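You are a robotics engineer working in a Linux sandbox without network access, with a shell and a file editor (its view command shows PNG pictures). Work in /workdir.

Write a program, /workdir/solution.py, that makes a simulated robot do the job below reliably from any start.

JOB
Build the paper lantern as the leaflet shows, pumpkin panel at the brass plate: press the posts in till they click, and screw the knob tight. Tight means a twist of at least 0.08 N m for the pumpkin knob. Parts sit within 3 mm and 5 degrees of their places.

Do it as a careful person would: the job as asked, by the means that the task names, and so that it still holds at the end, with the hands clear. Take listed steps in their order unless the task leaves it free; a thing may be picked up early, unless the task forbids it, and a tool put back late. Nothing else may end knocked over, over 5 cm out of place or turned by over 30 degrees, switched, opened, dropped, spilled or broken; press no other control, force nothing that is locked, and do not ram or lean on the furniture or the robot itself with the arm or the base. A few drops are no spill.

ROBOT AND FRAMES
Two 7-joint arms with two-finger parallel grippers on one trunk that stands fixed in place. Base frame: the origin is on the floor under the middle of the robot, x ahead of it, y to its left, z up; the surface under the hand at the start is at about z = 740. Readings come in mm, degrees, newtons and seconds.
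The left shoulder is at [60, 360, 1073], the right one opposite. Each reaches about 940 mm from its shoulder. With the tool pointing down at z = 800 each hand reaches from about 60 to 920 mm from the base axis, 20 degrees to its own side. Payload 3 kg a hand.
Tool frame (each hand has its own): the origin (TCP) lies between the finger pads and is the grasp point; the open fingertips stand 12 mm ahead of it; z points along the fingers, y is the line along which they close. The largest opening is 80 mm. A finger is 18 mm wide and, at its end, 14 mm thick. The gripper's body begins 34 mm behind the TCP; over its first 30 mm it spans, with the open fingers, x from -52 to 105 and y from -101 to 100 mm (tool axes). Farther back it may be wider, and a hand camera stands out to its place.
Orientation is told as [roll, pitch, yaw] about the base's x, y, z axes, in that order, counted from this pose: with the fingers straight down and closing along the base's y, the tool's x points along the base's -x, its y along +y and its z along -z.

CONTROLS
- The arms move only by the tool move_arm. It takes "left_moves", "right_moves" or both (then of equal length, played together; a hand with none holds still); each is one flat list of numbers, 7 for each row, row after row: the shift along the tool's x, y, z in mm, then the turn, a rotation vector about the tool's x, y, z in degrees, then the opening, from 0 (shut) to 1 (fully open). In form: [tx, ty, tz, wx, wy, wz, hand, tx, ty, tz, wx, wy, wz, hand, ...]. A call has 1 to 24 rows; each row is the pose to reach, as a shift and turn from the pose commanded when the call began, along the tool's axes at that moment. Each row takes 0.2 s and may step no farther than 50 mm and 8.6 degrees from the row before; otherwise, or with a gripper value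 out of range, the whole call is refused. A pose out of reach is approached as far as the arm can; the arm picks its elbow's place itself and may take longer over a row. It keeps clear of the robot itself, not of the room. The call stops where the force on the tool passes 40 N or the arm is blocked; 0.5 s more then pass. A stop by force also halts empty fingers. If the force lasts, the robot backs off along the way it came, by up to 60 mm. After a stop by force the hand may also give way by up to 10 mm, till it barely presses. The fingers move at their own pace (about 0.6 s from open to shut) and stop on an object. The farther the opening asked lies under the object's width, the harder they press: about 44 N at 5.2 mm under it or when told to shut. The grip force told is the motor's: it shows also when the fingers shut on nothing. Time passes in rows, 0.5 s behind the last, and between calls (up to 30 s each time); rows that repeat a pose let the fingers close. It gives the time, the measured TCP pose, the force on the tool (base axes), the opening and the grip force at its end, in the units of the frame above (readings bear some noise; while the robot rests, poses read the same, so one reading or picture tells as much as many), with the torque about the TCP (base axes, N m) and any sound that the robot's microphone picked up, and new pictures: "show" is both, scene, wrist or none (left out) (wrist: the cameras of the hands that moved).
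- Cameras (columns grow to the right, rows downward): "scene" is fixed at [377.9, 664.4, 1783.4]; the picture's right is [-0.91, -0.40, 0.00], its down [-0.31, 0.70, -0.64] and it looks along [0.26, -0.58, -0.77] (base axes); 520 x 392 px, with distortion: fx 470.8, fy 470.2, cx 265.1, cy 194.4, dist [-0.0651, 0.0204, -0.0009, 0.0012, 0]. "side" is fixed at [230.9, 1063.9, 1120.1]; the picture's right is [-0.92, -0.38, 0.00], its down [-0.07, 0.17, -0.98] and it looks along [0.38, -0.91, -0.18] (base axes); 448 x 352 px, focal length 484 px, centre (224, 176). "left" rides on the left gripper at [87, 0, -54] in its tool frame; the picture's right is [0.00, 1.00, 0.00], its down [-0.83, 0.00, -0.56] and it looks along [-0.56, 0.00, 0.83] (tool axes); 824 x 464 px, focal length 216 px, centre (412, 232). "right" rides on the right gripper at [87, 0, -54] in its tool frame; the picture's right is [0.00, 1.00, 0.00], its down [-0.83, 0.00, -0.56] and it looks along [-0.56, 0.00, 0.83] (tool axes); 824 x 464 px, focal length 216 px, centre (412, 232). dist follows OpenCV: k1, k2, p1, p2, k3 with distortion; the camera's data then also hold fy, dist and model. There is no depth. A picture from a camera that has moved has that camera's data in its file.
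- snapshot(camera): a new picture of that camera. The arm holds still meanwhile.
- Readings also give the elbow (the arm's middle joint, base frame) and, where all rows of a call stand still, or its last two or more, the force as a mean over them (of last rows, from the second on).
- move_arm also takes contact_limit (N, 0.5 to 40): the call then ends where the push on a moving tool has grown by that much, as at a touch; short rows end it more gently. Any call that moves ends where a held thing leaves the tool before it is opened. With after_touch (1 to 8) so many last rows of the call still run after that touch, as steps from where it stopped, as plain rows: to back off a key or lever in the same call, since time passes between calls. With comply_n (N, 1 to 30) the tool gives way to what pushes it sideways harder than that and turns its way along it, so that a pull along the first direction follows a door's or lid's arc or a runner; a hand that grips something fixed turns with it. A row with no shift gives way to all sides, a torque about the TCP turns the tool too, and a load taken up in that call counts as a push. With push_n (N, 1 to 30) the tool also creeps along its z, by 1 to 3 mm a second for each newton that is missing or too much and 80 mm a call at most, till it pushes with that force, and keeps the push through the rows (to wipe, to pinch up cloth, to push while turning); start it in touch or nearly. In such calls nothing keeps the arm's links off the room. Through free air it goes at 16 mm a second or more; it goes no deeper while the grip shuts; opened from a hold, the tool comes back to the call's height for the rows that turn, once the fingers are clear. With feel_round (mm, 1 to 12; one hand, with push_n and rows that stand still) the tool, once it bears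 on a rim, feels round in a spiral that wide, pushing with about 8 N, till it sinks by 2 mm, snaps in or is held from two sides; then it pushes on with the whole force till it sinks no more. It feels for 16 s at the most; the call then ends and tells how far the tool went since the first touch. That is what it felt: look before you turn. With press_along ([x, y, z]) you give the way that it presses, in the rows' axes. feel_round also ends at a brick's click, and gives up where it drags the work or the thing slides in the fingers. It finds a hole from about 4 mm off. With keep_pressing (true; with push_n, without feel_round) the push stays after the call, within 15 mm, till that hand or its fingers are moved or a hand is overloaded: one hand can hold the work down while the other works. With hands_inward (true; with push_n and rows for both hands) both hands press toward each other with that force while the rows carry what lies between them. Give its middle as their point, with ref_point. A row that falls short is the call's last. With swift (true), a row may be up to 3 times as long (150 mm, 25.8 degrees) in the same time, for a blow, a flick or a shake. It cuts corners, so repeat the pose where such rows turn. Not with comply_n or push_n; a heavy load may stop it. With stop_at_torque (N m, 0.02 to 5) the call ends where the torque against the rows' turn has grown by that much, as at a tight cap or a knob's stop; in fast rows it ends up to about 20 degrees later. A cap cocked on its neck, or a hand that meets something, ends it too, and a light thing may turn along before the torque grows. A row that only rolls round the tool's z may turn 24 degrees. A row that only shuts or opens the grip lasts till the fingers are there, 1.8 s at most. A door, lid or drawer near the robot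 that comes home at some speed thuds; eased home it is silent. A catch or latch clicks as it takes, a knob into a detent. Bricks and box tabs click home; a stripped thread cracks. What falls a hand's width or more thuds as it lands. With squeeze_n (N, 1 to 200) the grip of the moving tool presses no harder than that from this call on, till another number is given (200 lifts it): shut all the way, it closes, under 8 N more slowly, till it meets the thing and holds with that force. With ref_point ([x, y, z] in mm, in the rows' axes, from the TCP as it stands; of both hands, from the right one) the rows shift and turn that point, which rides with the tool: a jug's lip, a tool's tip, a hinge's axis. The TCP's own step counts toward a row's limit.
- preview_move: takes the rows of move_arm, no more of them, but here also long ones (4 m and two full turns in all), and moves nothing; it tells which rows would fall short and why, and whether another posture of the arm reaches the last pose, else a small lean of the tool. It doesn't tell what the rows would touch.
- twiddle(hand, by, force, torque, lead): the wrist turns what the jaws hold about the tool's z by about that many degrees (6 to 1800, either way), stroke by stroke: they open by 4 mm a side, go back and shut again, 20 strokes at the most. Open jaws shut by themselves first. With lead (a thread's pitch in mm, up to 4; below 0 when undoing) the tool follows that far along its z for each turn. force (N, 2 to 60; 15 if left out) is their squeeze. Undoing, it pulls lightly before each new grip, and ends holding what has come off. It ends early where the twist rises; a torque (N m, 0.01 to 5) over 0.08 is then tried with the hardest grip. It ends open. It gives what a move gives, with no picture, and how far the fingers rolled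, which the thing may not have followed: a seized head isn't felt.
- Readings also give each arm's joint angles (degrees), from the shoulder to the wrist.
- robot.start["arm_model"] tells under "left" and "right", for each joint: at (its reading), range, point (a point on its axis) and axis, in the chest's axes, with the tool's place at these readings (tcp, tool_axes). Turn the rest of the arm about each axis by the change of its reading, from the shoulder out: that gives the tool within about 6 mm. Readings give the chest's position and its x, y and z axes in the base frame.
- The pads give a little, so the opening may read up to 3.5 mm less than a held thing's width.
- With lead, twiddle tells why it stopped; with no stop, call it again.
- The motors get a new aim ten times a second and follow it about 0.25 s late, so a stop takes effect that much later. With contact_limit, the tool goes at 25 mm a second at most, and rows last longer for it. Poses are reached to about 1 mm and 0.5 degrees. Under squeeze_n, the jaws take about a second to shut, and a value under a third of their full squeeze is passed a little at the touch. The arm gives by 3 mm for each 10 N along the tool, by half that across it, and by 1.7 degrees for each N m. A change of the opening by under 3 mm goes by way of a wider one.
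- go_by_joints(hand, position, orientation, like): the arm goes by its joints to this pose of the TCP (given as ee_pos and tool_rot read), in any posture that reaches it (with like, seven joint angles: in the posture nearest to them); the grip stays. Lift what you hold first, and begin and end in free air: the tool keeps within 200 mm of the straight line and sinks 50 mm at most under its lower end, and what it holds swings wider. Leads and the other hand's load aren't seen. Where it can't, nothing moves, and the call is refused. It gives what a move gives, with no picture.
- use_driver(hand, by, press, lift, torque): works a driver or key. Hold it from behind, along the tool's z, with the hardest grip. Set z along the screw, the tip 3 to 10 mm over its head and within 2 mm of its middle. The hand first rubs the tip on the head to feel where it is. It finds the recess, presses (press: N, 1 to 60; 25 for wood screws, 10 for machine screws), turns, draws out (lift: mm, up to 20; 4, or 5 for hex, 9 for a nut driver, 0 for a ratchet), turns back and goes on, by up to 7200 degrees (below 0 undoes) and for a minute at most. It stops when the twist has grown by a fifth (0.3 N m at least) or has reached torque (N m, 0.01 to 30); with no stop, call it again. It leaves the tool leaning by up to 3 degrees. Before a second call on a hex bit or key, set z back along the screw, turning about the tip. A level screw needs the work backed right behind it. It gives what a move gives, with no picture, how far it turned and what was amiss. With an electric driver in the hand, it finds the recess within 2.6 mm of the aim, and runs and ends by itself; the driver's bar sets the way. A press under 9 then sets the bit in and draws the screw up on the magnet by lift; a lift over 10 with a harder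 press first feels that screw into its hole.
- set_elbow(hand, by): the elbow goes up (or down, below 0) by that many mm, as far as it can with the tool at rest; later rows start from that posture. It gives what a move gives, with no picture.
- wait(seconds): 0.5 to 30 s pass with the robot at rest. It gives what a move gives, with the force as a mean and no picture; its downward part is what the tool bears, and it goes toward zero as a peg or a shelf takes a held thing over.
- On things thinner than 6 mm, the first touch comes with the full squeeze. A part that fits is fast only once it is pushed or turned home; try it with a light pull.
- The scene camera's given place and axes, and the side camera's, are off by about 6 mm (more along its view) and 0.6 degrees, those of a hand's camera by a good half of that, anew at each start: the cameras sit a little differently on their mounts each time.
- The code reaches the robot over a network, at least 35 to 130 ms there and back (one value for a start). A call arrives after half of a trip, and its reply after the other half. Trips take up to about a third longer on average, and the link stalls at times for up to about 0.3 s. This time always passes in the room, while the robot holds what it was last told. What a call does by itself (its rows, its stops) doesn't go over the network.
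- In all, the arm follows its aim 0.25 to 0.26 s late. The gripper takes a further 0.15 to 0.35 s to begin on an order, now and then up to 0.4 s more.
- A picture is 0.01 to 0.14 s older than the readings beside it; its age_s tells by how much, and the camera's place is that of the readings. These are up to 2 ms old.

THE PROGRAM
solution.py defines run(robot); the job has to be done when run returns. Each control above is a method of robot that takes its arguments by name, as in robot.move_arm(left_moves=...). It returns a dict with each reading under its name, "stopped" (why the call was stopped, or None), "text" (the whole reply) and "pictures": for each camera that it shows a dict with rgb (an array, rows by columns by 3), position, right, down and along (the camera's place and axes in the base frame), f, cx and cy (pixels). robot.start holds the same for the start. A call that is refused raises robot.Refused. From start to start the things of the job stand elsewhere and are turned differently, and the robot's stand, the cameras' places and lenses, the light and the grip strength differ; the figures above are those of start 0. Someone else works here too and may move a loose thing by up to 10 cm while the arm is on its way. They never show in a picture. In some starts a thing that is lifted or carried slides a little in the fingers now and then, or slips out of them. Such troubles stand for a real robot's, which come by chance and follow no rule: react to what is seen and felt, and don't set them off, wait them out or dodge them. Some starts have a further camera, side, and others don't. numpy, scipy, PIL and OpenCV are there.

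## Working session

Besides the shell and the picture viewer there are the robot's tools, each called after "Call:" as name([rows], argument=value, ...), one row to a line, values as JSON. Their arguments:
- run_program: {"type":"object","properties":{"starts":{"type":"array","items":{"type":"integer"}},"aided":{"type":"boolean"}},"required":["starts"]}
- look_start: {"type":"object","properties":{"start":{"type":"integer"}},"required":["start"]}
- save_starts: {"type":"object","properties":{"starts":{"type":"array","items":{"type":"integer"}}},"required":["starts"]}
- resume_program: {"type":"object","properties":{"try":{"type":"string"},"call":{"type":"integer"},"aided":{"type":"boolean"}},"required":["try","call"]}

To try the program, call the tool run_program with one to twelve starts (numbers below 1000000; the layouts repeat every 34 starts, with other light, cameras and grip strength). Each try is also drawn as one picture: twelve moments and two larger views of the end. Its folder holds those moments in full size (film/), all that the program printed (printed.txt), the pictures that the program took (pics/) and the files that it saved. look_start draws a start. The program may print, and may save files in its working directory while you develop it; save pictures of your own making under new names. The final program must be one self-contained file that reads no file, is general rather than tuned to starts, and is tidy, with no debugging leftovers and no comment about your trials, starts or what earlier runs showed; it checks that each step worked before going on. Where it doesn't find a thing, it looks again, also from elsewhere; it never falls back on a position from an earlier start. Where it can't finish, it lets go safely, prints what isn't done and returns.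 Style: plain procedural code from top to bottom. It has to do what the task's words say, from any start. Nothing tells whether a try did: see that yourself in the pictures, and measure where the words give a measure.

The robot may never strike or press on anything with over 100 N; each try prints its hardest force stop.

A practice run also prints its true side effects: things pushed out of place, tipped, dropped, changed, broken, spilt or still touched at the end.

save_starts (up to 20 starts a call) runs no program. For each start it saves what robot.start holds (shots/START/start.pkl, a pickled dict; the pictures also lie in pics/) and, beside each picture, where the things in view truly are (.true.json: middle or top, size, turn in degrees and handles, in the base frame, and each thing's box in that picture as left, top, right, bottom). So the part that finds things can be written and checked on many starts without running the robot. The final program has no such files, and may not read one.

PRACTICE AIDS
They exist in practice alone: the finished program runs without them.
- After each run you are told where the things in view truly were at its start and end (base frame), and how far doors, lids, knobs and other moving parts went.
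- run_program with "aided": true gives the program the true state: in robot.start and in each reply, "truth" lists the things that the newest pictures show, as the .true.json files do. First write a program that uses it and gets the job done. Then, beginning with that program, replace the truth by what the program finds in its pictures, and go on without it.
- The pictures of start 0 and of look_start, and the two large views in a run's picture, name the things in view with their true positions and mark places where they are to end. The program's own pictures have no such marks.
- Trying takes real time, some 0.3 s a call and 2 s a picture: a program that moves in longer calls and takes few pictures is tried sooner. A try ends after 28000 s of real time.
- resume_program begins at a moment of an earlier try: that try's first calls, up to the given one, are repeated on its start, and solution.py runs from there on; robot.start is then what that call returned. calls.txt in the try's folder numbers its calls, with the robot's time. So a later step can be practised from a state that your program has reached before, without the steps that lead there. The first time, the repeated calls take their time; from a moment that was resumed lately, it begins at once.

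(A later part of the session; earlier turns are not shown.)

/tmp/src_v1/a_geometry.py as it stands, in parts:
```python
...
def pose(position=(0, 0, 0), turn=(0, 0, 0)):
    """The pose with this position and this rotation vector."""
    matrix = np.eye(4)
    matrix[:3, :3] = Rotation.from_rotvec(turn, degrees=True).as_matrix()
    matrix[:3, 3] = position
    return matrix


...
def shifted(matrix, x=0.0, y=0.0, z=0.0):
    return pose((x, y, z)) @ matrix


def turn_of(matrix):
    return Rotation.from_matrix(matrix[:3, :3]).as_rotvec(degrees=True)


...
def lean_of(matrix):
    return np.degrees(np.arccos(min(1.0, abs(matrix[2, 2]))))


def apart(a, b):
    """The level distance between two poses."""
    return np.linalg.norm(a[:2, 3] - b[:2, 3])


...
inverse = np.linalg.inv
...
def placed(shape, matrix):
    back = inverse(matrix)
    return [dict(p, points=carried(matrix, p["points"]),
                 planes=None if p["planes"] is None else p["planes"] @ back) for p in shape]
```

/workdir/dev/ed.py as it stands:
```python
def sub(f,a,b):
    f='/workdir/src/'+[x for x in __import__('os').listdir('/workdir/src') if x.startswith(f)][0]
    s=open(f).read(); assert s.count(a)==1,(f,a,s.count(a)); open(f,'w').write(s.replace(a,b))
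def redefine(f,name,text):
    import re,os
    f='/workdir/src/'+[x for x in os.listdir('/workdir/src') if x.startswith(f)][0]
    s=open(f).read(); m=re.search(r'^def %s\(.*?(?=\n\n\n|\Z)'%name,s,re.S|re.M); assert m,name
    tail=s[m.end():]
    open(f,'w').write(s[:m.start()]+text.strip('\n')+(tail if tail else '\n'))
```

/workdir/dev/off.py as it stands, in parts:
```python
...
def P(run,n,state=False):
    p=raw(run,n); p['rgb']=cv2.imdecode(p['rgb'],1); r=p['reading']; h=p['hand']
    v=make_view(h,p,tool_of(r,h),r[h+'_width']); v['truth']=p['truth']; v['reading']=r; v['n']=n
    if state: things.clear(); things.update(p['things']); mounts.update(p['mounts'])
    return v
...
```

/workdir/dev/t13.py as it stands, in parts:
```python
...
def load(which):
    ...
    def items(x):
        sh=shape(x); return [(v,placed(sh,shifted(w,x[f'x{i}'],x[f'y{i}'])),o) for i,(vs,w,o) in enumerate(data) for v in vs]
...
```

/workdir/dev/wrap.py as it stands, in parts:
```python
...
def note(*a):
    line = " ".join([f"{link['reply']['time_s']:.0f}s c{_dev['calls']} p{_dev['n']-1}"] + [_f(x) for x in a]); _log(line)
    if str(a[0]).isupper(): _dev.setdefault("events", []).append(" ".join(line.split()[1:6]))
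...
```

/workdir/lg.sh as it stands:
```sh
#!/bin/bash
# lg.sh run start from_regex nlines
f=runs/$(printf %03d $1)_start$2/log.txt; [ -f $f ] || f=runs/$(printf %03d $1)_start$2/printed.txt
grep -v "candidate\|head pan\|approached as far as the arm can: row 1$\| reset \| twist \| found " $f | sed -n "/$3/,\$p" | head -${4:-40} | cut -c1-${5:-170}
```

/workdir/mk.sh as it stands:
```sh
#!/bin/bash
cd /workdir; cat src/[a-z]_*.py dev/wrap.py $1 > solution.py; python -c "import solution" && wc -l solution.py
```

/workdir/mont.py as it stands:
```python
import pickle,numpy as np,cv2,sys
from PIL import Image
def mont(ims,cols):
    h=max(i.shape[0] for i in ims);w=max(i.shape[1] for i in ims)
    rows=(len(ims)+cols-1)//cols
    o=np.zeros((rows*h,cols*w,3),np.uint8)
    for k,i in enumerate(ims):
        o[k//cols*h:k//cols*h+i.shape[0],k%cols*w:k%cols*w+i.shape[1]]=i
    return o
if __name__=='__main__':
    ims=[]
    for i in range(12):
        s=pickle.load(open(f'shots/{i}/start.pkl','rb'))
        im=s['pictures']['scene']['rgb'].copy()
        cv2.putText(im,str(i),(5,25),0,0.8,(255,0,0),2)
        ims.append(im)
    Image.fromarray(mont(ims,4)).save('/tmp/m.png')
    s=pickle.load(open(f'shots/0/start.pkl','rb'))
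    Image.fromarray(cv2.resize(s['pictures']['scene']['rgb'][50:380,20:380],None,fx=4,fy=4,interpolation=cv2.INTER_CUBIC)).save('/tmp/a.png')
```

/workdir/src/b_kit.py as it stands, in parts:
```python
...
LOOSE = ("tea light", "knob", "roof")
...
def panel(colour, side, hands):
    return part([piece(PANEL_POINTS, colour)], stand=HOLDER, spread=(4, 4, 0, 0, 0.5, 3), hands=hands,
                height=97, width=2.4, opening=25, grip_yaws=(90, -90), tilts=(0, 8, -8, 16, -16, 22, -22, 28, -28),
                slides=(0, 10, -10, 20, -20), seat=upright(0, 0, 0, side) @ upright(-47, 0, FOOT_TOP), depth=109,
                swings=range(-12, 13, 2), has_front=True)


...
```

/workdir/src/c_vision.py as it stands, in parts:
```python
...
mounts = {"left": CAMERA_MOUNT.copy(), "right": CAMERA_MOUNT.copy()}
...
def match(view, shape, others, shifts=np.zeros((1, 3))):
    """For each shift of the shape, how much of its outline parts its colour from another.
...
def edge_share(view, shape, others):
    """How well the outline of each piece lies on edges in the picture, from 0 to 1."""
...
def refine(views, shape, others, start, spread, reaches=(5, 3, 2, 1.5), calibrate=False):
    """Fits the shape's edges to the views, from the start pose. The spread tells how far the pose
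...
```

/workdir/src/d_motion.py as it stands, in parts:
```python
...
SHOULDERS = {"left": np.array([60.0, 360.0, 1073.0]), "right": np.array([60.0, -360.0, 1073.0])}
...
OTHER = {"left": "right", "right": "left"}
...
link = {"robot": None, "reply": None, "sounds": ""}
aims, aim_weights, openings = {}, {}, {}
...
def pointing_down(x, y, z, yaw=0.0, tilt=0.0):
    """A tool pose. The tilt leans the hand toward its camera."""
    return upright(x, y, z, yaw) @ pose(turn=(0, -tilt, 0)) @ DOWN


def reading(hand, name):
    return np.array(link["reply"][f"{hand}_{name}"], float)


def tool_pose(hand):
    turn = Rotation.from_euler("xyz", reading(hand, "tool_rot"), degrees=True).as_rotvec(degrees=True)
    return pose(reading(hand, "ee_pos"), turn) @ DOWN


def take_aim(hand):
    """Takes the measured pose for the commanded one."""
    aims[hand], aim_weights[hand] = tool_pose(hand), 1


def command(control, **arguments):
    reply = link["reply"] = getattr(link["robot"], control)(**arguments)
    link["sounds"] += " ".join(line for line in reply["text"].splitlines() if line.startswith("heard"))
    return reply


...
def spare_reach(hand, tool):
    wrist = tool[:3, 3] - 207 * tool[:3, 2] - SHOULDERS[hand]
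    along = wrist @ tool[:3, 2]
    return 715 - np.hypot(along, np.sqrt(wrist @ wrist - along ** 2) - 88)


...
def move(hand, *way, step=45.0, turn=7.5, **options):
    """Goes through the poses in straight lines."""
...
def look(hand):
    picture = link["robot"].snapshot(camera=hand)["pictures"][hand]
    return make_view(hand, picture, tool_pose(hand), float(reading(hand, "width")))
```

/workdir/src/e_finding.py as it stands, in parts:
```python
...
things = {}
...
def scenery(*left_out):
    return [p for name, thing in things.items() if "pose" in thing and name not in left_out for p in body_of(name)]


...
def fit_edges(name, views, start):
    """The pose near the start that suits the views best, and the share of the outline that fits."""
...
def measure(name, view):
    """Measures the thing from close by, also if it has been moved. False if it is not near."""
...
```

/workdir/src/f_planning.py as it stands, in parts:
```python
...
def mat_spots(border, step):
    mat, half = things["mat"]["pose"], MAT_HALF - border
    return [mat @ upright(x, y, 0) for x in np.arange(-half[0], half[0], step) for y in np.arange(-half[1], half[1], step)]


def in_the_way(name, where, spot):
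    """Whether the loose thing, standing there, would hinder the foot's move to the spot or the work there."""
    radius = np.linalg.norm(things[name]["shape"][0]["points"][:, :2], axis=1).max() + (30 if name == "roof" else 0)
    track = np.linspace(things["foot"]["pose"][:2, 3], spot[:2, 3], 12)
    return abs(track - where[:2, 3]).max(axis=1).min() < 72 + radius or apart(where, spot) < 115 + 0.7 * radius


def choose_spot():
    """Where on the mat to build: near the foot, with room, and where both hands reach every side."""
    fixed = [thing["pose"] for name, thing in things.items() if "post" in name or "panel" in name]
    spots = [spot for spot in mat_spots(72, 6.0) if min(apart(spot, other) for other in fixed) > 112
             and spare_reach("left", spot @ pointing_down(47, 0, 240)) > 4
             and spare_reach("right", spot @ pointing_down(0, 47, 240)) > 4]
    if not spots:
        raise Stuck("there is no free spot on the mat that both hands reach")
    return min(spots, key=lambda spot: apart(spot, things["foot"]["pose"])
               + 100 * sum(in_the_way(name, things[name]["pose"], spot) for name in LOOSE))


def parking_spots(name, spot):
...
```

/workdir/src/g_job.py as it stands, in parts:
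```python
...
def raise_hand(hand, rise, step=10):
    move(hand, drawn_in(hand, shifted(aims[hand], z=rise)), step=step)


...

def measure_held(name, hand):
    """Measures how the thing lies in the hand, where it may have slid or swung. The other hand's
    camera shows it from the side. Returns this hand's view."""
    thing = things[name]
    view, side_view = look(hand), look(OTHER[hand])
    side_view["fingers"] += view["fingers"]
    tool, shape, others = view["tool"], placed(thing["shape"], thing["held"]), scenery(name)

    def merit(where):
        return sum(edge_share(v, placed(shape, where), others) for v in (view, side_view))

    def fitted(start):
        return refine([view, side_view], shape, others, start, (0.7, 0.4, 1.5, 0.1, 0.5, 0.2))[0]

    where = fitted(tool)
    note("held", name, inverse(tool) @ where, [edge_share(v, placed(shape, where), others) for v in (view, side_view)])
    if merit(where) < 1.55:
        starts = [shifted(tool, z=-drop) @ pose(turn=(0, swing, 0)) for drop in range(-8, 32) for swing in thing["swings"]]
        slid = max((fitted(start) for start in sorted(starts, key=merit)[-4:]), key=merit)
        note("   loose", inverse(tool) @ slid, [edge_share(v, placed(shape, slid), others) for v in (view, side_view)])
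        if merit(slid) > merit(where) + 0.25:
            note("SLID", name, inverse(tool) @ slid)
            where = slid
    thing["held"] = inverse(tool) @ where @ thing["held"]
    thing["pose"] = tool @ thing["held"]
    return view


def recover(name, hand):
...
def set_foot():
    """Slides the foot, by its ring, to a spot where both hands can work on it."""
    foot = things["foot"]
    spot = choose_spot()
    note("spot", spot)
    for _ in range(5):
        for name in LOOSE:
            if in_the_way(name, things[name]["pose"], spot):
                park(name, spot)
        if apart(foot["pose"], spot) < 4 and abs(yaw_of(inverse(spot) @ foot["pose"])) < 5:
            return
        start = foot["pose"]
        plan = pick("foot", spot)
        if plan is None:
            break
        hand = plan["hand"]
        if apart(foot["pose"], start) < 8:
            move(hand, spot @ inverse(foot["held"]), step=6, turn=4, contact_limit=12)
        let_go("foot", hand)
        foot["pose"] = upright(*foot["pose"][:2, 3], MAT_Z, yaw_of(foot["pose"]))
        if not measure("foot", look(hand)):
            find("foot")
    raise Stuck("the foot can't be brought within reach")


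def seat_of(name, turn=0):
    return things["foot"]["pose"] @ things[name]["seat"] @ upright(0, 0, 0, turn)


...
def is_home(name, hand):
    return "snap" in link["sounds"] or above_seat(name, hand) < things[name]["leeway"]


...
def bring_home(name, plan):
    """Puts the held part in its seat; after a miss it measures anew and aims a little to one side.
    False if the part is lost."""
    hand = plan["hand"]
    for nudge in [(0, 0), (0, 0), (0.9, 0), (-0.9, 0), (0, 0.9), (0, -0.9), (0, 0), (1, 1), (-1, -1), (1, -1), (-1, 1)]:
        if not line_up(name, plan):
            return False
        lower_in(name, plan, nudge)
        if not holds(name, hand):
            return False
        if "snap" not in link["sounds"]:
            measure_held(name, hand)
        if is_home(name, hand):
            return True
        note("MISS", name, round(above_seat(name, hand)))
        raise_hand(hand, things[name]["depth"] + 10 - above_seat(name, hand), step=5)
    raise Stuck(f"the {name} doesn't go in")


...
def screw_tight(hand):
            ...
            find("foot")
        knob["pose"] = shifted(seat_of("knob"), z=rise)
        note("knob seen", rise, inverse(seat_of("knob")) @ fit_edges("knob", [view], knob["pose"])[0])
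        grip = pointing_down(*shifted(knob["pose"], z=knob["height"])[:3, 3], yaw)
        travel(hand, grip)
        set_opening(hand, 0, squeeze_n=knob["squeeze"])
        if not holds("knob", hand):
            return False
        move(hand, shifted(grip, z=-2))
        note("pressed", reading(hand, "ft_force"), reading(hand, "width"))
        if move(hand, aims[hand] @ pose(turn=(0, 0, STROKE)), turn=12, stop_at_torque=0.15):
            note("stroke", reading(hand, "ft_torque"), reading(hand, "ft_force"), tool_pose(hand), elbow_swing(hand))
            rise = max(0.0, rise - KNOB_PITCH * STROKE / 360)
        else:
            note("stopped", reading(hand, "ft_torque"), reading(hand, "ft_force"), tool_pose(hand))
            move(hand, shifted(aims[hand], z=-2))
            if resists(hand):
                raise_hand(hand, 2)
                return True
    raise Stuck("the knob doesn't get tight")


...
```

```bash
cd /workdir/dev; cat > t14.py <<'E'
from off import *
import re,collections
for s in (0,2,9,10,11,12,14,15,16,17,19):
    first={}
    for l in open(f'/workdir/runs/016_start{s}/log.txt').read().split('\n'):
        m=re.match(r'\d+s c\d+ p(\d+) held (\w+ panel) ',l)
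        if m and m[2] not in first:
            P((16,s),int(m[1])-1,state=True); first[m[2]]=things[m[2]]['held'].copy()
        m=re.match(r'\d+s c\d+ p(\d+) MISS (\w+ panel) (\d+)',l)
        if not m: continue
        n,name=int(m[1])-1,m[2]
        v=P((16,s),n,state=True); t=things[name]; tool=v['tool']
        used=tool@t['held']
        w,sh=refine([v],placed(t['shape'],first[name]),scenery(name),tool,(0.5,0.3,0.5,0.1,0.3,0.2),(3,2,1.5))
        own=w@first[name]; t['pose']=own
        foot,fs=fit_edges('foot',[v],things['foot']['pose'])
        seat=foot@t['seat']; seat0=things['foot']['pose']@t['seat']
        d=lambda a,b:(lambda m:f"n{m[0,3]:5.1f} a{m[1,3]:5.1f} yaw{turn_of(m)[2]:5.1f}")(inverse(a)@b)
        print(s,name[:5],m[3],v['hand'][0],'used',d(seat0,used),'| own',d(seat,own),round(sh,2),'| grip',d(seat,tool@first[name]), 'tilt',round(lean_of(tool)))
E
python t14.py
```

```text
0 pumpk 108 l used n -0.2 a -0.8 yaw -0.0 | own n -0.8 a -0.9 yaw  0.1 1.0 | grip n -0.9 a -0.7 yaw  0.1 tilt 8
2 pumpk 108 l used n -0.2 a -1.1 yaw -0.1 | own n  0.3 a -1.4 yaw -0.1 0.99 | grip n  0.4 a -1.6 yaw  0.0 tilt 0
2 pumpk 109 l used n  0.5 a -1.6 yaw  0.3 | own n  1.0 a -1.1 yaw  0.3 0.98 | grip n  1.2 a -1.3 yaw  0.4 tilt 0
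2 pumpk 109 l used n  0.9 a  0.5 yaw -0.2 | own n  0.9 a  0.4 yaw -0.2 0.99 | grip n  1.0 a  0.3 yaw -0.1 tilt 0
9 bat p 109 r used n -0.9 a  0.0 yaw  0.2 | own n -1.0 a -0.4 yaw  0.3 1.0 | grip n -1.0 a -0.5 yaw  0.2 tilt 0
9 bat p 108 r used n  0.5 a  0.2 yaw -0.1 | own n  0.5 a -1.1 yaw -0.1 1.0 | grip n  0.5 a -1.2 yaw -0.1 tilt 0
9 bat p 109 r used n  0.7 a -2.0 yaw -0.1 | own n  0.6 a -2.1 yaw -0.1 1.0 | grip n  0.5 a -2.2 yaw -0.2 tilt 1
9 pumpk 109 l used n  0.9 a  0.1 yaw -0.1 | own n  1.0 a -0.4 yaw  0.0 1.0 | grip n  1.1 a -0.6 yaw  0.0 tilt 0
10 leaf  108 l used n  0.8 a -0.2 yaw -0.3 | own n  0.8 a  0.1 yaw  0.0 0.95 | grip n  0.8 a -0.0 yaw -0.0 tilt 0
10 leaf  108 l used n  0.4 a  0.5 yaw  0.1 | own n  0.8 a  0.5 yaw  0.5 0.81 | grip n  0.8 a  0.3 yaw  0.4 tilt 0
10 pumpk 109 l used n  1.0 a -0.0 yaw -0.0 | own n  0.9 a  0.1 yaw -0.0 0.98 | grip n  0.9 a  0.2 yaw  0.1 tilt 0
11 acorn 109 r used n  1.3 a  0.2 yaw -0.0 | own n  1.0 a  0.2 yaw  0.0 0.94 | grip n  1.1 a -0.1 yaw -0.0 tilt 0
11 pumpk 109 l used n  1.1 a  0.0 yaw  0.1 | own n  1.1 a  0.4 yaw -0.0 0.73 | grip n  1.4 a  0.4 yaw -0.0 tilt 0
11 pumpk 14 l used n  0.1 a -0.8 yaw  0.0 | own n  0.2 a -0.7 yaw -0.1 0.45 | grip n  0.4 a -0.7 yaw -0.2 tilt 0
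11 pumpk 108 l used n  0.8 a -0.3 yaw -0.1 | own n  0.9 a -0.0 yaw -0.3 0.72 | grip n  1.2 a -0.2 yaw -0.3 tilt 0
12 leaf  108 l used n  0.0 a  0.9 yaw -0.1 | own n -0.0 a  1.0 yaw  0.1 0.81 | grip n  0.2 a  1.2 yaw  0.3 tilt 0
12 leaf  108 l used n -0.1 a  0.1 yaw -0.1 | own n  0.1 a  0.9 yaw  0.1 0.86 | grip n  0.4 a  1.2 yaw  0.2 tilt 0
12 leaf  108 l used n -1.5 a -0.1 yaw  0.0 | own n -1.0 a  0.6 yaw -0.0 0.74 | grip n -0.8 a  0.8 yaw  0.1 tilt 0
12 leaf  108 l used n  0.5 a  0.0 yaw -0.2 | own n  0.8 a  0.9 yaw  0.4 0.98 | grip n  0.7 a  1.2 yaw  0.2 tilt 0
12 bat p 108 r used n -0.2 a  0.3 yaw -0.0 | own n  0.7 a  1.4 yaw  0.1 1.0 | grip n  0.8 a  1.5 yaw  0.1 tilt 1
12 bat p 109 r used n  0.7 a  0.3 yaw  0.2 | own n  0.6 a  0.7 yaw  0.1 1.0 | grip n  0.7 a  0.7 yaw  0.1 tilt 0
12 pumpk 107 l used n  0.3 a -0.4 yaw -0.0 | own n  0.0 a -0.6 yaw  0.0 1.0 | grip n  0.1 a -0.8 yaw -0.1 tilt 22
14 pumpk 107 l used n  0.6 a -0.5 yaw -0.0 | own n  0.5 a -0.5 yaw  0.0 0.99 | grip n  0.6 a -0.5 yaw -0.1 tilt 0
15 leaf  108 l used n  0.1 a  0.1 yaw -0.3 | own n  0.2 a  0.7 yaw -0.1 0.91 | grip n  0.1 a  0.8 yaw -0.1 tilt 0
15 leaf  108 l used n -0.2 a  0.2 yaw  0.2 | own n  0.2 a  0.8 yaw  0.4 0.86 | grip n  0.1 a  0.9 yaw  0.3 tilt 0
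15 leaf  107 l used n -0.8 a -0.9 yaw  0.1 | own n -0.1 a  0.3 yaw  0.3 0.86 | grip n -0.2 a  0.4 yaw  0.3 tilt 0
15 leaf  108 l used n  0.9 a  0.4 yaw -0.3 | own n  0.8 a  0.8 yaw -0.1 1.0 | grip n  0.9 a  0.8 yaw -0.2 tilt 0
15 pumpk 108 l used n -0.5 a -0.2 yaw -0.2 | own n -0.5 a -1.4 yaw -0.2 0.98 | grip n -0.8 a -1.4 yaw -0.2 tilt 0
15 pumpk 107 l used n  0.2 a  0.0 yaw  0.2 | own n  0.2 a -0.7 yaw  0.2 0.97 | grip n  0.0 a -0.7 yaw  0.3 tilt 0
15 pumpk 108 l used n  0.1 a -0.1 yaw -0.2 | own n  0.4 a -0.7 yaw -0.4 0.98 | grip n  0.2 a -0.8 yaw -0.3 tilt 0
15 pumpk 107 l used n  0.3 a  0.5 yaw  0.2 | own n  0.4 a -0.5 yaw  0.2 0.97 | grip n  0.2 a -0.4 yaw  0.2 tilt 0
16 acorn 109 r used n -0.5 a  0.0 yaw  0.0 | own n -1.2 a -1.8 yaw  0.2 0.98 | grip n -1.4 a -1.9 yaw  0.3 tilt 8
16 leaf  108 l used n  0.2 a -0.2 yaw  0.1 | own n  0.5 a  1.2 yaw -0.0 0.95 | grip n  0.3 a  1.2 yaw -0.1 tilt 0
16 leaf  108 l used n -0.6 a  0.5 yaw -0.2 | own n -0.6 a  0.7 yaw -0.4 0.95 | grip n -0.8 a  0.6 yaw -0.5 tilt 0
16 leaf  108 l used n -0.1 a -0.3 yaw  0.3 | own n -0.3 a  0.1 yaw  0.0 0.92 | grip n -0.5 a  0.2 yaw -0.0 tilt 0
16 pumpk 108 l used n  1.2 a -0.1 yaw  0.1 | own n  1.1 a  0.1 yaw  0.2 0.65 | grip n  1.0 a  0.1 yaw  0.2 tilt 8
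17 bat p 109 r used n  0.3 a -0.6 yaw -0.0 | own n  0.4 a -2.0 yaw  0.0 0.98 | grip n  0.1 a -2.2 yaw  0.1 tilt 0
17 bat p 107 r used n  0.3 a -0.3 yaw -0.2 | own n  0.3 a -0.5 yaw  0.0 0.99 | grip n  0.0 a -0.7 yaw  0.1 tilt 1
17 bat p 109 r used n  0.2 a -1.5 yaw  0.2 | own n  0.5 a -1.7 yaw  0.5 0.97 | grip n  0.2 a -1.9 yaw  0.5 tilt 0
17 bat p 108 r used n -0.1 a  1.6 yaw -0.1 | own n  0.7 a  1.2 yaw  0.0 0.83 | grip n  0.5 a  1.1 yaw  0.1 tilt 0
17 bat p 109 r used n  1.3 a  0.2 yaw  0.3 | own n  1.2 a  0.8 yaw  0.5 0.74 | grip n  1.0 a  0.7 yaw  0.6 tilt 0
17 bat p 109 r used n -1.1 a -0.5 yaw  0.1 | own n -0.7 a -1.2 yaw  0.5 0.99 | grip n -1.0 a -1.5 yaw  0.5 tilt 0
19 leaf  107 l used n -0.2 a -0.6 yaw  0.1 | own n  0.3 a  0.3 yaw  0.3 0.96 | grip n  0.2 a  0.4 yaw  0.1 tilt 0
19 leaf  108 l used n -1.3 a  0.1 yaw  0.1 | own n -0.8 a  1.1 yaw  0.2 0.78 | grip n -0.7 a  1.2 yaw  0.1 tilt 0
19 bat p 107 r used n  0.6 a -0.3 yaw -0.1 | own n  0.2 a -3.1 yaw  0.0 0.9 | grip n  0.2 a -3.2 yaw  0.1 tilt 1
19 bat p 109 r used n -1.2 a -0.6 yaw -0.2 | own n -0.9 a -3.4 yaw -0.0 0.77 | grip n -1.0 a -3.8 yaw  0.0 tilt 2
19 pumpk 108 l used n  0.8 a -0.3 yaw  0.1 | own n  0.6 a -1.0 yaw  0.1 1.0 | grip n  0.3 a -0.8 yaw  0.1 tilt 0
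```

```bash
cd /workdir; sed -n 285,294p runs/016_start17/calls.txt; cat > dev/e10.py <<'E'

def restore(robot, path):
    link.update(robot=robot, reply=robot.start)
    p = pickle.load(open(path, "rb")); things.clear(); things.update(p["things"]); mounts.update(p["mounts"])
    for hand in SHOULDERS:
        take_aim(hand); openings[hand] = 0 if any(t.get("hand") == hand for t in things.values()) else float(reading(hand, "width"))
def _run(robot):
    restore(robot, "/workdir/runs/016_start17/p90.pkl")
    name, hand = "bat panel", "right"; thing = things[name]
    for _ in range(3): move(hand, aims[hand] @ pose((0, 0, 0.01)))
    def off(): m = inverse(seat_of(name)) @ tool_pose(hand) @ thing["held"]; return m[:3, 3]
    for n, a in [(0,0),(0,0),(.6,0),(-.6,0),(1.2,0),(-1.2,0),(0,.8),(0,-.8),(0,1.6),(0,-1.6),(1.8,1),(-1.8,-1),(0,2.4),(1,-2)]:
        move(hand, shifted(seat_of(name), z=119) @ inverse(thing["held"]), step=5)
        measure("foot", look(hand))
        tool = seat_of(name) @ pose((n, a, 0)) @ inverse(thing["held"])
        move(hand, shifted(tool, z=114)); o1 = off()
        ok = move(hand, shifted(tool, z=100), step=1.5, contact_limit=4); o2 = off()
        note("TRY", n, a, o1, o2, ok)
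        if ok: continue
        ok = move(hand, shifted(aims[hand], z=-8), step=1, contact_limit=9)
        note("   harder", off(), ok, reading(hand, "ft_force"))
        if ok: continue
        r = command("move_arm", right_moves=[0,0,0,0,0,0,0]*2, push_n=3, feel_round=3); take_aim(hand)
        note("   felt", off(), reading(hand, "ft_force"))
        move(hand, shifted(aims[hand], z=115 - off()[2]), step=5)
    v = look(hand); note(refine([v], placed(thing["shape"], thing["held"]), scenery(name), v["tool"], (0.5, 0.3, 0.5, 0.1, 0.3, 0.2))[1])
E
./mk.sh dev/e10.py
```

```text
285 472.8 s snapshot
286 473.0 s snapshot
287 474.6 s move_arm
288 474.7 s snapshot
289 474.9 s snapshot
290 476.6 s move_arm
291 478.5 s move_arm
292 478.6 s snapshot
293 478.8 s snapshot
294 480.1 s move_arm
1275 solution.py
```

Call:
resume_program(try="016_start17", call=287, aided=true)

```text
start 17: the program ran to its end; ended at 544 s after 61 calls; force stops 0; side effects: none; picture: runs/017_start17/film.png
truly, at the start (base frame, mm): battery tea light middle [643.0, -104.0, 764.0], turned -88.0 degrees; pumpkin lantern panel middle [795.0, 115.0, 800.0], turned -90.0 degrees; bat lantern panel middle [795.0, -355.0, 800.0], turned -90.0 degrees; leaf lantern panel middle [795.0, 245.0, 800.0], turned -90.0 degrees; acorn lantern panel middle [795.0, -225.0, 800.0], turned -90.0 degrees; lantern roof middle [622.0, -420.0, 771.0], turned -65.0 degrees; corner post middle [640.0, 285.0, 812.0], turned -90.0 degrees; corner post middle [640.0, 223.0, 812.0], turned -90.0 degrees; corner post middle [640.0, 161.0, 812.0], turned -90.0 degrees; corner post middle [640.0, 99.0, 812.0], turned -90.0 degrees; pumpkin knob middle [693.0, -186.0, 760.0], turned -105.0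 degrees; lantern project board middle [710.0, -55.0, 754.0], turned -90.0 degrees; lantern foot middle [740.0, -55.0, 757.0], turned -90.0 degrees
truly, at the end (base frame, mm): battery tea light middle [700.0, -29.0, 780.0], turned -88.0 degrees; pumpkin lantern panel middle [795.0, 115.0, 800.0], turned -90.0 degrees; bat lantern panel middle [795.0, -355.0, 800.0], turned -90.0 degrees; leaf lantern panel middle [747.0, -27.0, 924.0], turned 91.0 degrees; acorn lantern panel middle [698.0, 19.0, 924.0], turned -180.0 degrees; lantern roof middle [622.0, -420.0, 771.0], turned -65.0 degrees; corner post middle [652.0, 18.0, 816.0], turned -90.0 degrees; corner post middle [653.0, -76.0, 816.0], turned -90.0 degrees; corner post middle [747.0, 19.0, 816.0], turned -90.0 degrees; corner post middle [747.0, -75.0, 816.0], turned -90.0 degrees; pumpkin knob middle [693.0, -186.0, 760.0], turned -105.0 degrees; lantern foot middle [700.0, -29.0, 757.0], turned -90.0 degrees; lantern project board middle [710.0, -55.0, 754.0], turned -90.0 degrees; lantern leaflet middle [991.0, 31.0, 873.0], turned -91.0 degrees
c8 p0 TRY 0 0; c12 p1 TRY 0 0; c16 p2 TRY 0.60 0; c20 p3 TRY -0.60 0; c24 p4 TRY 1.20 0; c28 p5 TRY -1.20 0; c32 p6 TRY 0 0.80; c36 p7 TRY 0 -0.80; c40 p8 TRY 0 1.60; c44 p9 TRY 0 -1.60; c48 p10 TRY 1.80 1; c52 p11 TRY -1.80 -1; c56 p12 TRY 0 2.40; c60 p13 TRY 1 -2
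real 676 cpu 14 calls 61
```

```bash
cd /workdir; ./lg.sh 16 10 "lowered knob" 200 150 | grep -v "held\|TRUE p.* \(corner\|acorn\|bat\|leaf\|pumpkin l\|batt\|lantern foot\)" | tail -62; for s in 0 2 9 11 12 14 15 16 17 19; do echo "$s: $(grep -c ' stroke ' runs/016_start$s/log.txt) $(grep ' stopped \[\| twist ' runs/016_start$s/log.txt | sed 's/.*\(stopped\|twist\) \[[^]]* \([-0-9.]*\) *\] \[[^]]* \([-0-9.]*\) *\].*/\1 \2 \3;/' | tr '\n' ' ')"; done
```

```text
666s c414 p143 knob seen 4.92 <0.8 -0.2 5.4|0.0 0.0 0.0>
672s c417 p143 pressed [-1.1 -0.2  4.2] 27.9
675s c418 p143 stroke [-0.03  0.   -0.01] [-1.6 -1.9  4.7] <718.5 8.7 933.7|15.1 179.3 0.1> 0.01
      TRUE p144 lantern roof (719.0, 9.0, 897.0) -179.0 0
      TRUE p144 pumpkin knob (719.0, 9.0, 932.0) -63.0 0
680s c421 p144 measure foot <719.0 8.5 745.7|0.0 0.0 0.8> 0.76 0.66
680s c421 p144 knob seen 4.46 <0.6 -0.1 4.9|0.0 0.0 -0.0>
685s c424 p144 pressed [-0.8  1.6  2.4] 27.3
688s c425 p144 stroke [-0.03  0.01 -0.01] [-2.7  0.2  3.5] <719.2 8.8 932.7|15.5 179.1 -0.0> 1.32
      TRUE p145 pumpkin knob (719.0, 9.0, 932.0) 128.0 0
693s c428 p145 measure foot <718.9 8.8 745.9|0.0 0.0 0.9> 0.79 0.63
693s c428 p145 knob seen 3.99 <0.9 -0.4 4.7|0.0 0.0 0.0>
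699s c431 p145 pressed [1.1 1.4 2.4] 28.1
702s c432 p145 stroke [-0.11 -0.01  0.01] [-0.4 -1.1  5. ] <719.2 8.9 933.0|15.1 179.3 0.3> 1.50
      TRUE p146 pumpkin knob (719.0, 9.0, 931.0) -40.0 0
707s c435 p146 measure foot <719.3 9.0 745.8|0.0 0.0 0.9> 0.76 0.65
707s c435 p146 knob seen 3.52 <0.6 -0.1 4.0|0.0 0.0 0.0>
713s c438 p146 pressed [-0.4 -0.6  4.1] 27.7
716s c439 p146 stroke [-0.12 -0.06  0.01] [-2.2 -0.6  4.9] <718.8 10.0 931.8|-15.7 -179.2 -0.2> 0.56
      TRUE p147 pumpkin knob (719.0, 10.0, 931.0) 153.0 0
721s c442 p147 measure foot <719.1 9.4 745.5|0.0 0.0 0.4> 0.74 0.64
721s c442 p147 knob seen 3.06 <0.7 -0.3 3.5|0.0 0.0 -0.0>
726s c445 p147 pressed [ 0.9 -0.9  3.9] 27.9
730s c446 p147 stroke [-0.06  0.03  0.02] [-1.8  0.2  4.5] <718.4 9.8 931.2|-15.5 -179.2 -0.3> 0.24
      TRUE p148 pumpkin knob (719.0, 10.0, 930.0) -16.0 0
734s c449 p148 measure foot <719.0 9.5 745.5|0.0 0.0 0.3> 0.75 0.65
734s c449 p148 knob seen 2.59 <0.6 -0.3 3.2|0.0 0.0 -0.0>
740s c452 p148 pressed [1.1 1.7 2.1] 27.7
743s c453 p148 stroke [-0.04  0.   -0.01] [-2.9 -1.   5.2] <719.7 9.4 931.2|15.0 179.2 0.1> 0.79
      TRUE p149 pumpkin knob (719.0, 10.0, 930.0) 178.0 0
748s c456 p149 measure foot <719.4 9.8 746.0|0.0 0.0 0.4> 0.80 0.61
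748s c456 p149 knob seen 2.12 <0.3 -0.1 2.6|0.0 0.0 -0.0>
754s c459 p149 pressed [0.  0.1 2.3] 27.6
757s c460 p149 stroke [-0.08  0.05 -0.02] [-0.1 -0.2  2. ] <719.3 9.7 930.0|15.4 179.1 -0.0> 0.98
      TRUE p150 pumpkin knob (719.0, 10.0, 929.0) 7.0 0
761s c463 p150 measure foot <719.5 9.4 745.5|0.0 0.0 0.4> 0.77 0.67
761s c463 p150 knob seen 1.66 <0.5 -0.1 2.1|0.0 0.0 -0.0>
767s c466 p150 pressed [0.1 1.  1.9] 28.1
770s c467 p150 stroke [ 0.02 -0.05  0.  ] [-1.5  0.7  1.2] <719.1 9.2 929.3|15.8 179.2 -0.0> 0.69
      TRUE p151 pumpkin knob (720.0, 9.0, 929.0) -160.0 0
775s c470 p151 measure foot <720.0 9.2 745.7|0.0 0.0 0.9> 0.78 0.64
775s c470 p151 knob seen 1.19 <0.8 -0.4 1.6|0.0 0.0 -0.0>
780s c473 p151 pressed [-2.1 -1.4  1.6] 27.8
784s c474 p151 stroke [0.01 0.   0.  ] [ 0.   0.  -0.1] <720.2 9.4 928.8|-15.2 -179.3 -0.2> 2.29
      TRUE p152 lantern roof (720.0, 9.0, 897.0) 179.0 0
      TRUE p152 pumpkin knob (720.0, 9.0, 928.0) 33.0 0
788s c477 p152 measure foot <720.6 9.4 745.8|0.0 0.0 -0.5> 0.75 0.67
788s c477 p152 knob seen 0.72 <0.5 -0.1 1.3|0.0 0.0 0.0>
793s c480 p152 pressed [ 0.  -0.6  2.2] 28.2
      >> stopped in row 14 (right hand): the torque grew by the amount asked; the commanded pose is now the measured one
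797s c481 p152 stopped [-0.02  0.01  0.  ] [0.  0.3 0.5] <722.1 8.7 928.4|8.2 -179.8 -0.2>
      TRUE p153 lantern roof (721.0, 9.0, 897.0) 167.0 0
      TRUE p153 pumpkin knob (721.0, 9.0, 928.0) -126.0 0
819s c493 p153 measure foot <719.4 10.2 746.0|0.0 0.0 -2.9> 0.17 0.20
850s c513 p159 knob seen 0.72 <1.4 -0.1 0.6|0.0 0.0 -0.0>
894s c520 p159 pressed [ 1.3 -0.7  2.4] 27.5
      >> stopped in row 2 (right hand): the torque grew by the amount asked; the commanded pose is now the measured one
895s c521 p159 stopped [-0.04  0.    0.01] [0.3 0.  0.8] <721.2 10.2 927.8|175.8 -38.5 -0.3>
      TRUE p160 lantern roof (721.0, 11.0, 897.0) 154.0 0
      TRUE p160 pumpkin knob (721.0, 11.0, 928.0) -139.0 0
910s c531 p160 measure foot <719.9 9.7 746.2|0.0 0.0 -12.6> 0.15 0.21
910s c531 p160 sits knob <-0.2 1.8 0.8|-0.0 -0.0 0.0> 0.96
0: 11 stopped -0.08 1.9; twist 0.08 4.3; twist 0.13 3.9; twist 0.28 2.5; 
2: 11 stopped -0.09 0.8; twist  ; twist 0.19 4.3; 
9: 11 stopped -0.06 ; twist 0.07 3.6; twist 0.29 ; 
11: 11 stopped -0.05 0.6; twist 0.15 2.9; twist 0.24 3.5; 
12: 11 stopped  0.8; twist 0.19 3.6; 
14: 11 stopped  1.7; twist 0.11 3.9; twist 0.12 ; twist 0.19 ; 
15: 11 stopped -0.06 0.2; twist 0.03 4.6; twist 0.26 3.9; 
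16: 11 stopped -0.02 0.4; twist 0.04 2.4; twist 0.22 2.8; 
17: 11 stopped -0.08 1.1; twist 0.13 4.1; twist 0.21 3.3; 
19: 12 stopped -0.02 0.6; twist 0.07 2.9; twist -0.01 3.4; twist 0.05 3.3; twist 0.11 3.6; twist 0.11 3.8; twist 0.11 3.2; twist 0.29 3.8; 
```

```bash
cd /workdir/dev; python - <<'E'
from ed import *
redefine('g','measure_held','''
def measure_held(name, hand):
    """Measures how the thing lies in the hand. Where it fits badly there, it may have slid or swung,
    which the other hand's camera helps to tell from the side. Returns this hand's view."""
    thing, view = things[name], look(hand)
    tool, shape, others = view["tool"], placed(thing["shape"], thing["held"]), scenery(name)
    fine, rough = (0.5, 0.3, 0.7, 0.1, 0.3, 0.2), (0.7, 0.4, 1.5, 0.1, 0.7, 0.2)
    where, share = refine([view], shape, others, tool, fine, (3, 2, 1.5))
    note("held", name, inverse(tool) @ where, share)
    if share < 0.8:
        views = [view, look(OTHER[hand])]
        views[1]["fingers"] += view["fingers"]

        def merits(at):
            return np.array([edge_share(v, placed(shape, at), others) for v in views])

        starts = [shifted(tool, z=-drop) @ pose(turn=(0, swing, 0)) for drop in range(32) for swing in thing["swings"]]
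        starts.sort(key=lambda at: -merits(at).sum())
        slid = max((refine(views, shape, others, at, rough)[0] for at in starts[:5]), key=lambda at: merits(at).sum())
        gain = merits(slid) - merits(where)
        note("   loose", inverse(tool) @ slid, merits(where), merits(slid))
        if gain[0] > 0.15 and gain.sum() > 0.3:
            note("SLID", name, inverse(tool) @ slid)
            where = refine([view], shape, others, slid, fine, (3, 2, 1.5))[0]
    thing["held"] = inverse(tool) @ where @ thing["held"]
    thing["pose"] = tool @ thing["held"]
    return view
''')
sub('g','''        if "snap" not in link["sounds"]:
            measure_held(name, hand)
''','''        if not is_home(name, hand):
            measure_held(name, hand)
''')
sub('g','move(hand, shifted(grip, z=-2))','move(hand, shifted(grip, z=-3))')
sub('g','move(hand, shifted(aims[hand], z=-2))','move(hand, shifted(aims[hand], z=-4.5), step=1.5)')
sub('g','raise_hand(hand, 2)\n','raise_hand(hand, 4.5)\n')
sub('b','height=97, width=2.4','height=94, width=2.4')
redefine('f','choose_spot','''
def choose_spot():
    """Where on the mat to build: near the foot, with room, and where both hands reach every side."""
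    fixed = [thing["pose"] for name, thing in things.items() if "post" in name or "panel" in name]

    def drawback(spot):
        reach = min(spare_reach("left", spot @ pointing_down(47, 0, 240)), spare_reach("right", spot @ pointing_down(0, 47, 240)))
        return (apart(spot, things["foot"]["pose"]) + 30 * max(0, 4 - reach)
                + 100 * sum(in_the_way(name, things[name]["pose"], spot) for name in LOOSE))

    return min((spot for spot in mat_spots(70, 6.0) if min(apart(spot, other) for other in fixed) > 112), key=drawback)
''')
E
cat > e10.py <<'E'

_lower_in = lower_in
_rng = np.random.default_rng()
_tried = set()
def lower_in(name, plan, nudge):
    thing, hand = things[name], plan["hand"]
    def off(): m = inverse(seat_of(name)) @ tool_pose(hand) @ thing["held"]; return m[:3, 3]
    if "panel" in name and name not in _tried:
        _tried.add(name)
        for k in range(5):
            n, a = _rng.normal(size=2) * (0.8 if k else 0)
            tool = seat_of(name) @ pose((n, a, 0)) @ inverse(thing["held"])
            move(hand, shifted(tool, z=114)); o1 = off()
            ok = move(hand, shifted(tool, z=100), step=1.5, contact_limit=4)
            note("try", name, hand, n, a, o1, off(), ok)
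            if not ok:
                ok = move(hand, shifted(aims[hand], z=-8), step=1, contact_limit=9)
                note("   harder", off(), ok, reading(hand, "ft_force"))
            if not ok:
                along = [float(v) for v in -aims[hand][2, :3]]
                command("move_arm", **{hand + "_moves": [0] * 14}, push_n=3, feel_round=3, press_along=along); take_aim(hand)
                note("   felt", off(), reading(hand, "ft_force"))
            move(hand, shifted(aims[hand], z=119 - off()[2]), step=8)
            measure("foot", measure_held(name, hand))
    _lower_in(name, plan, nudge)
E
cd ..; ./mk.sh dev/e10.py
```

```text
1274 solution.py
```

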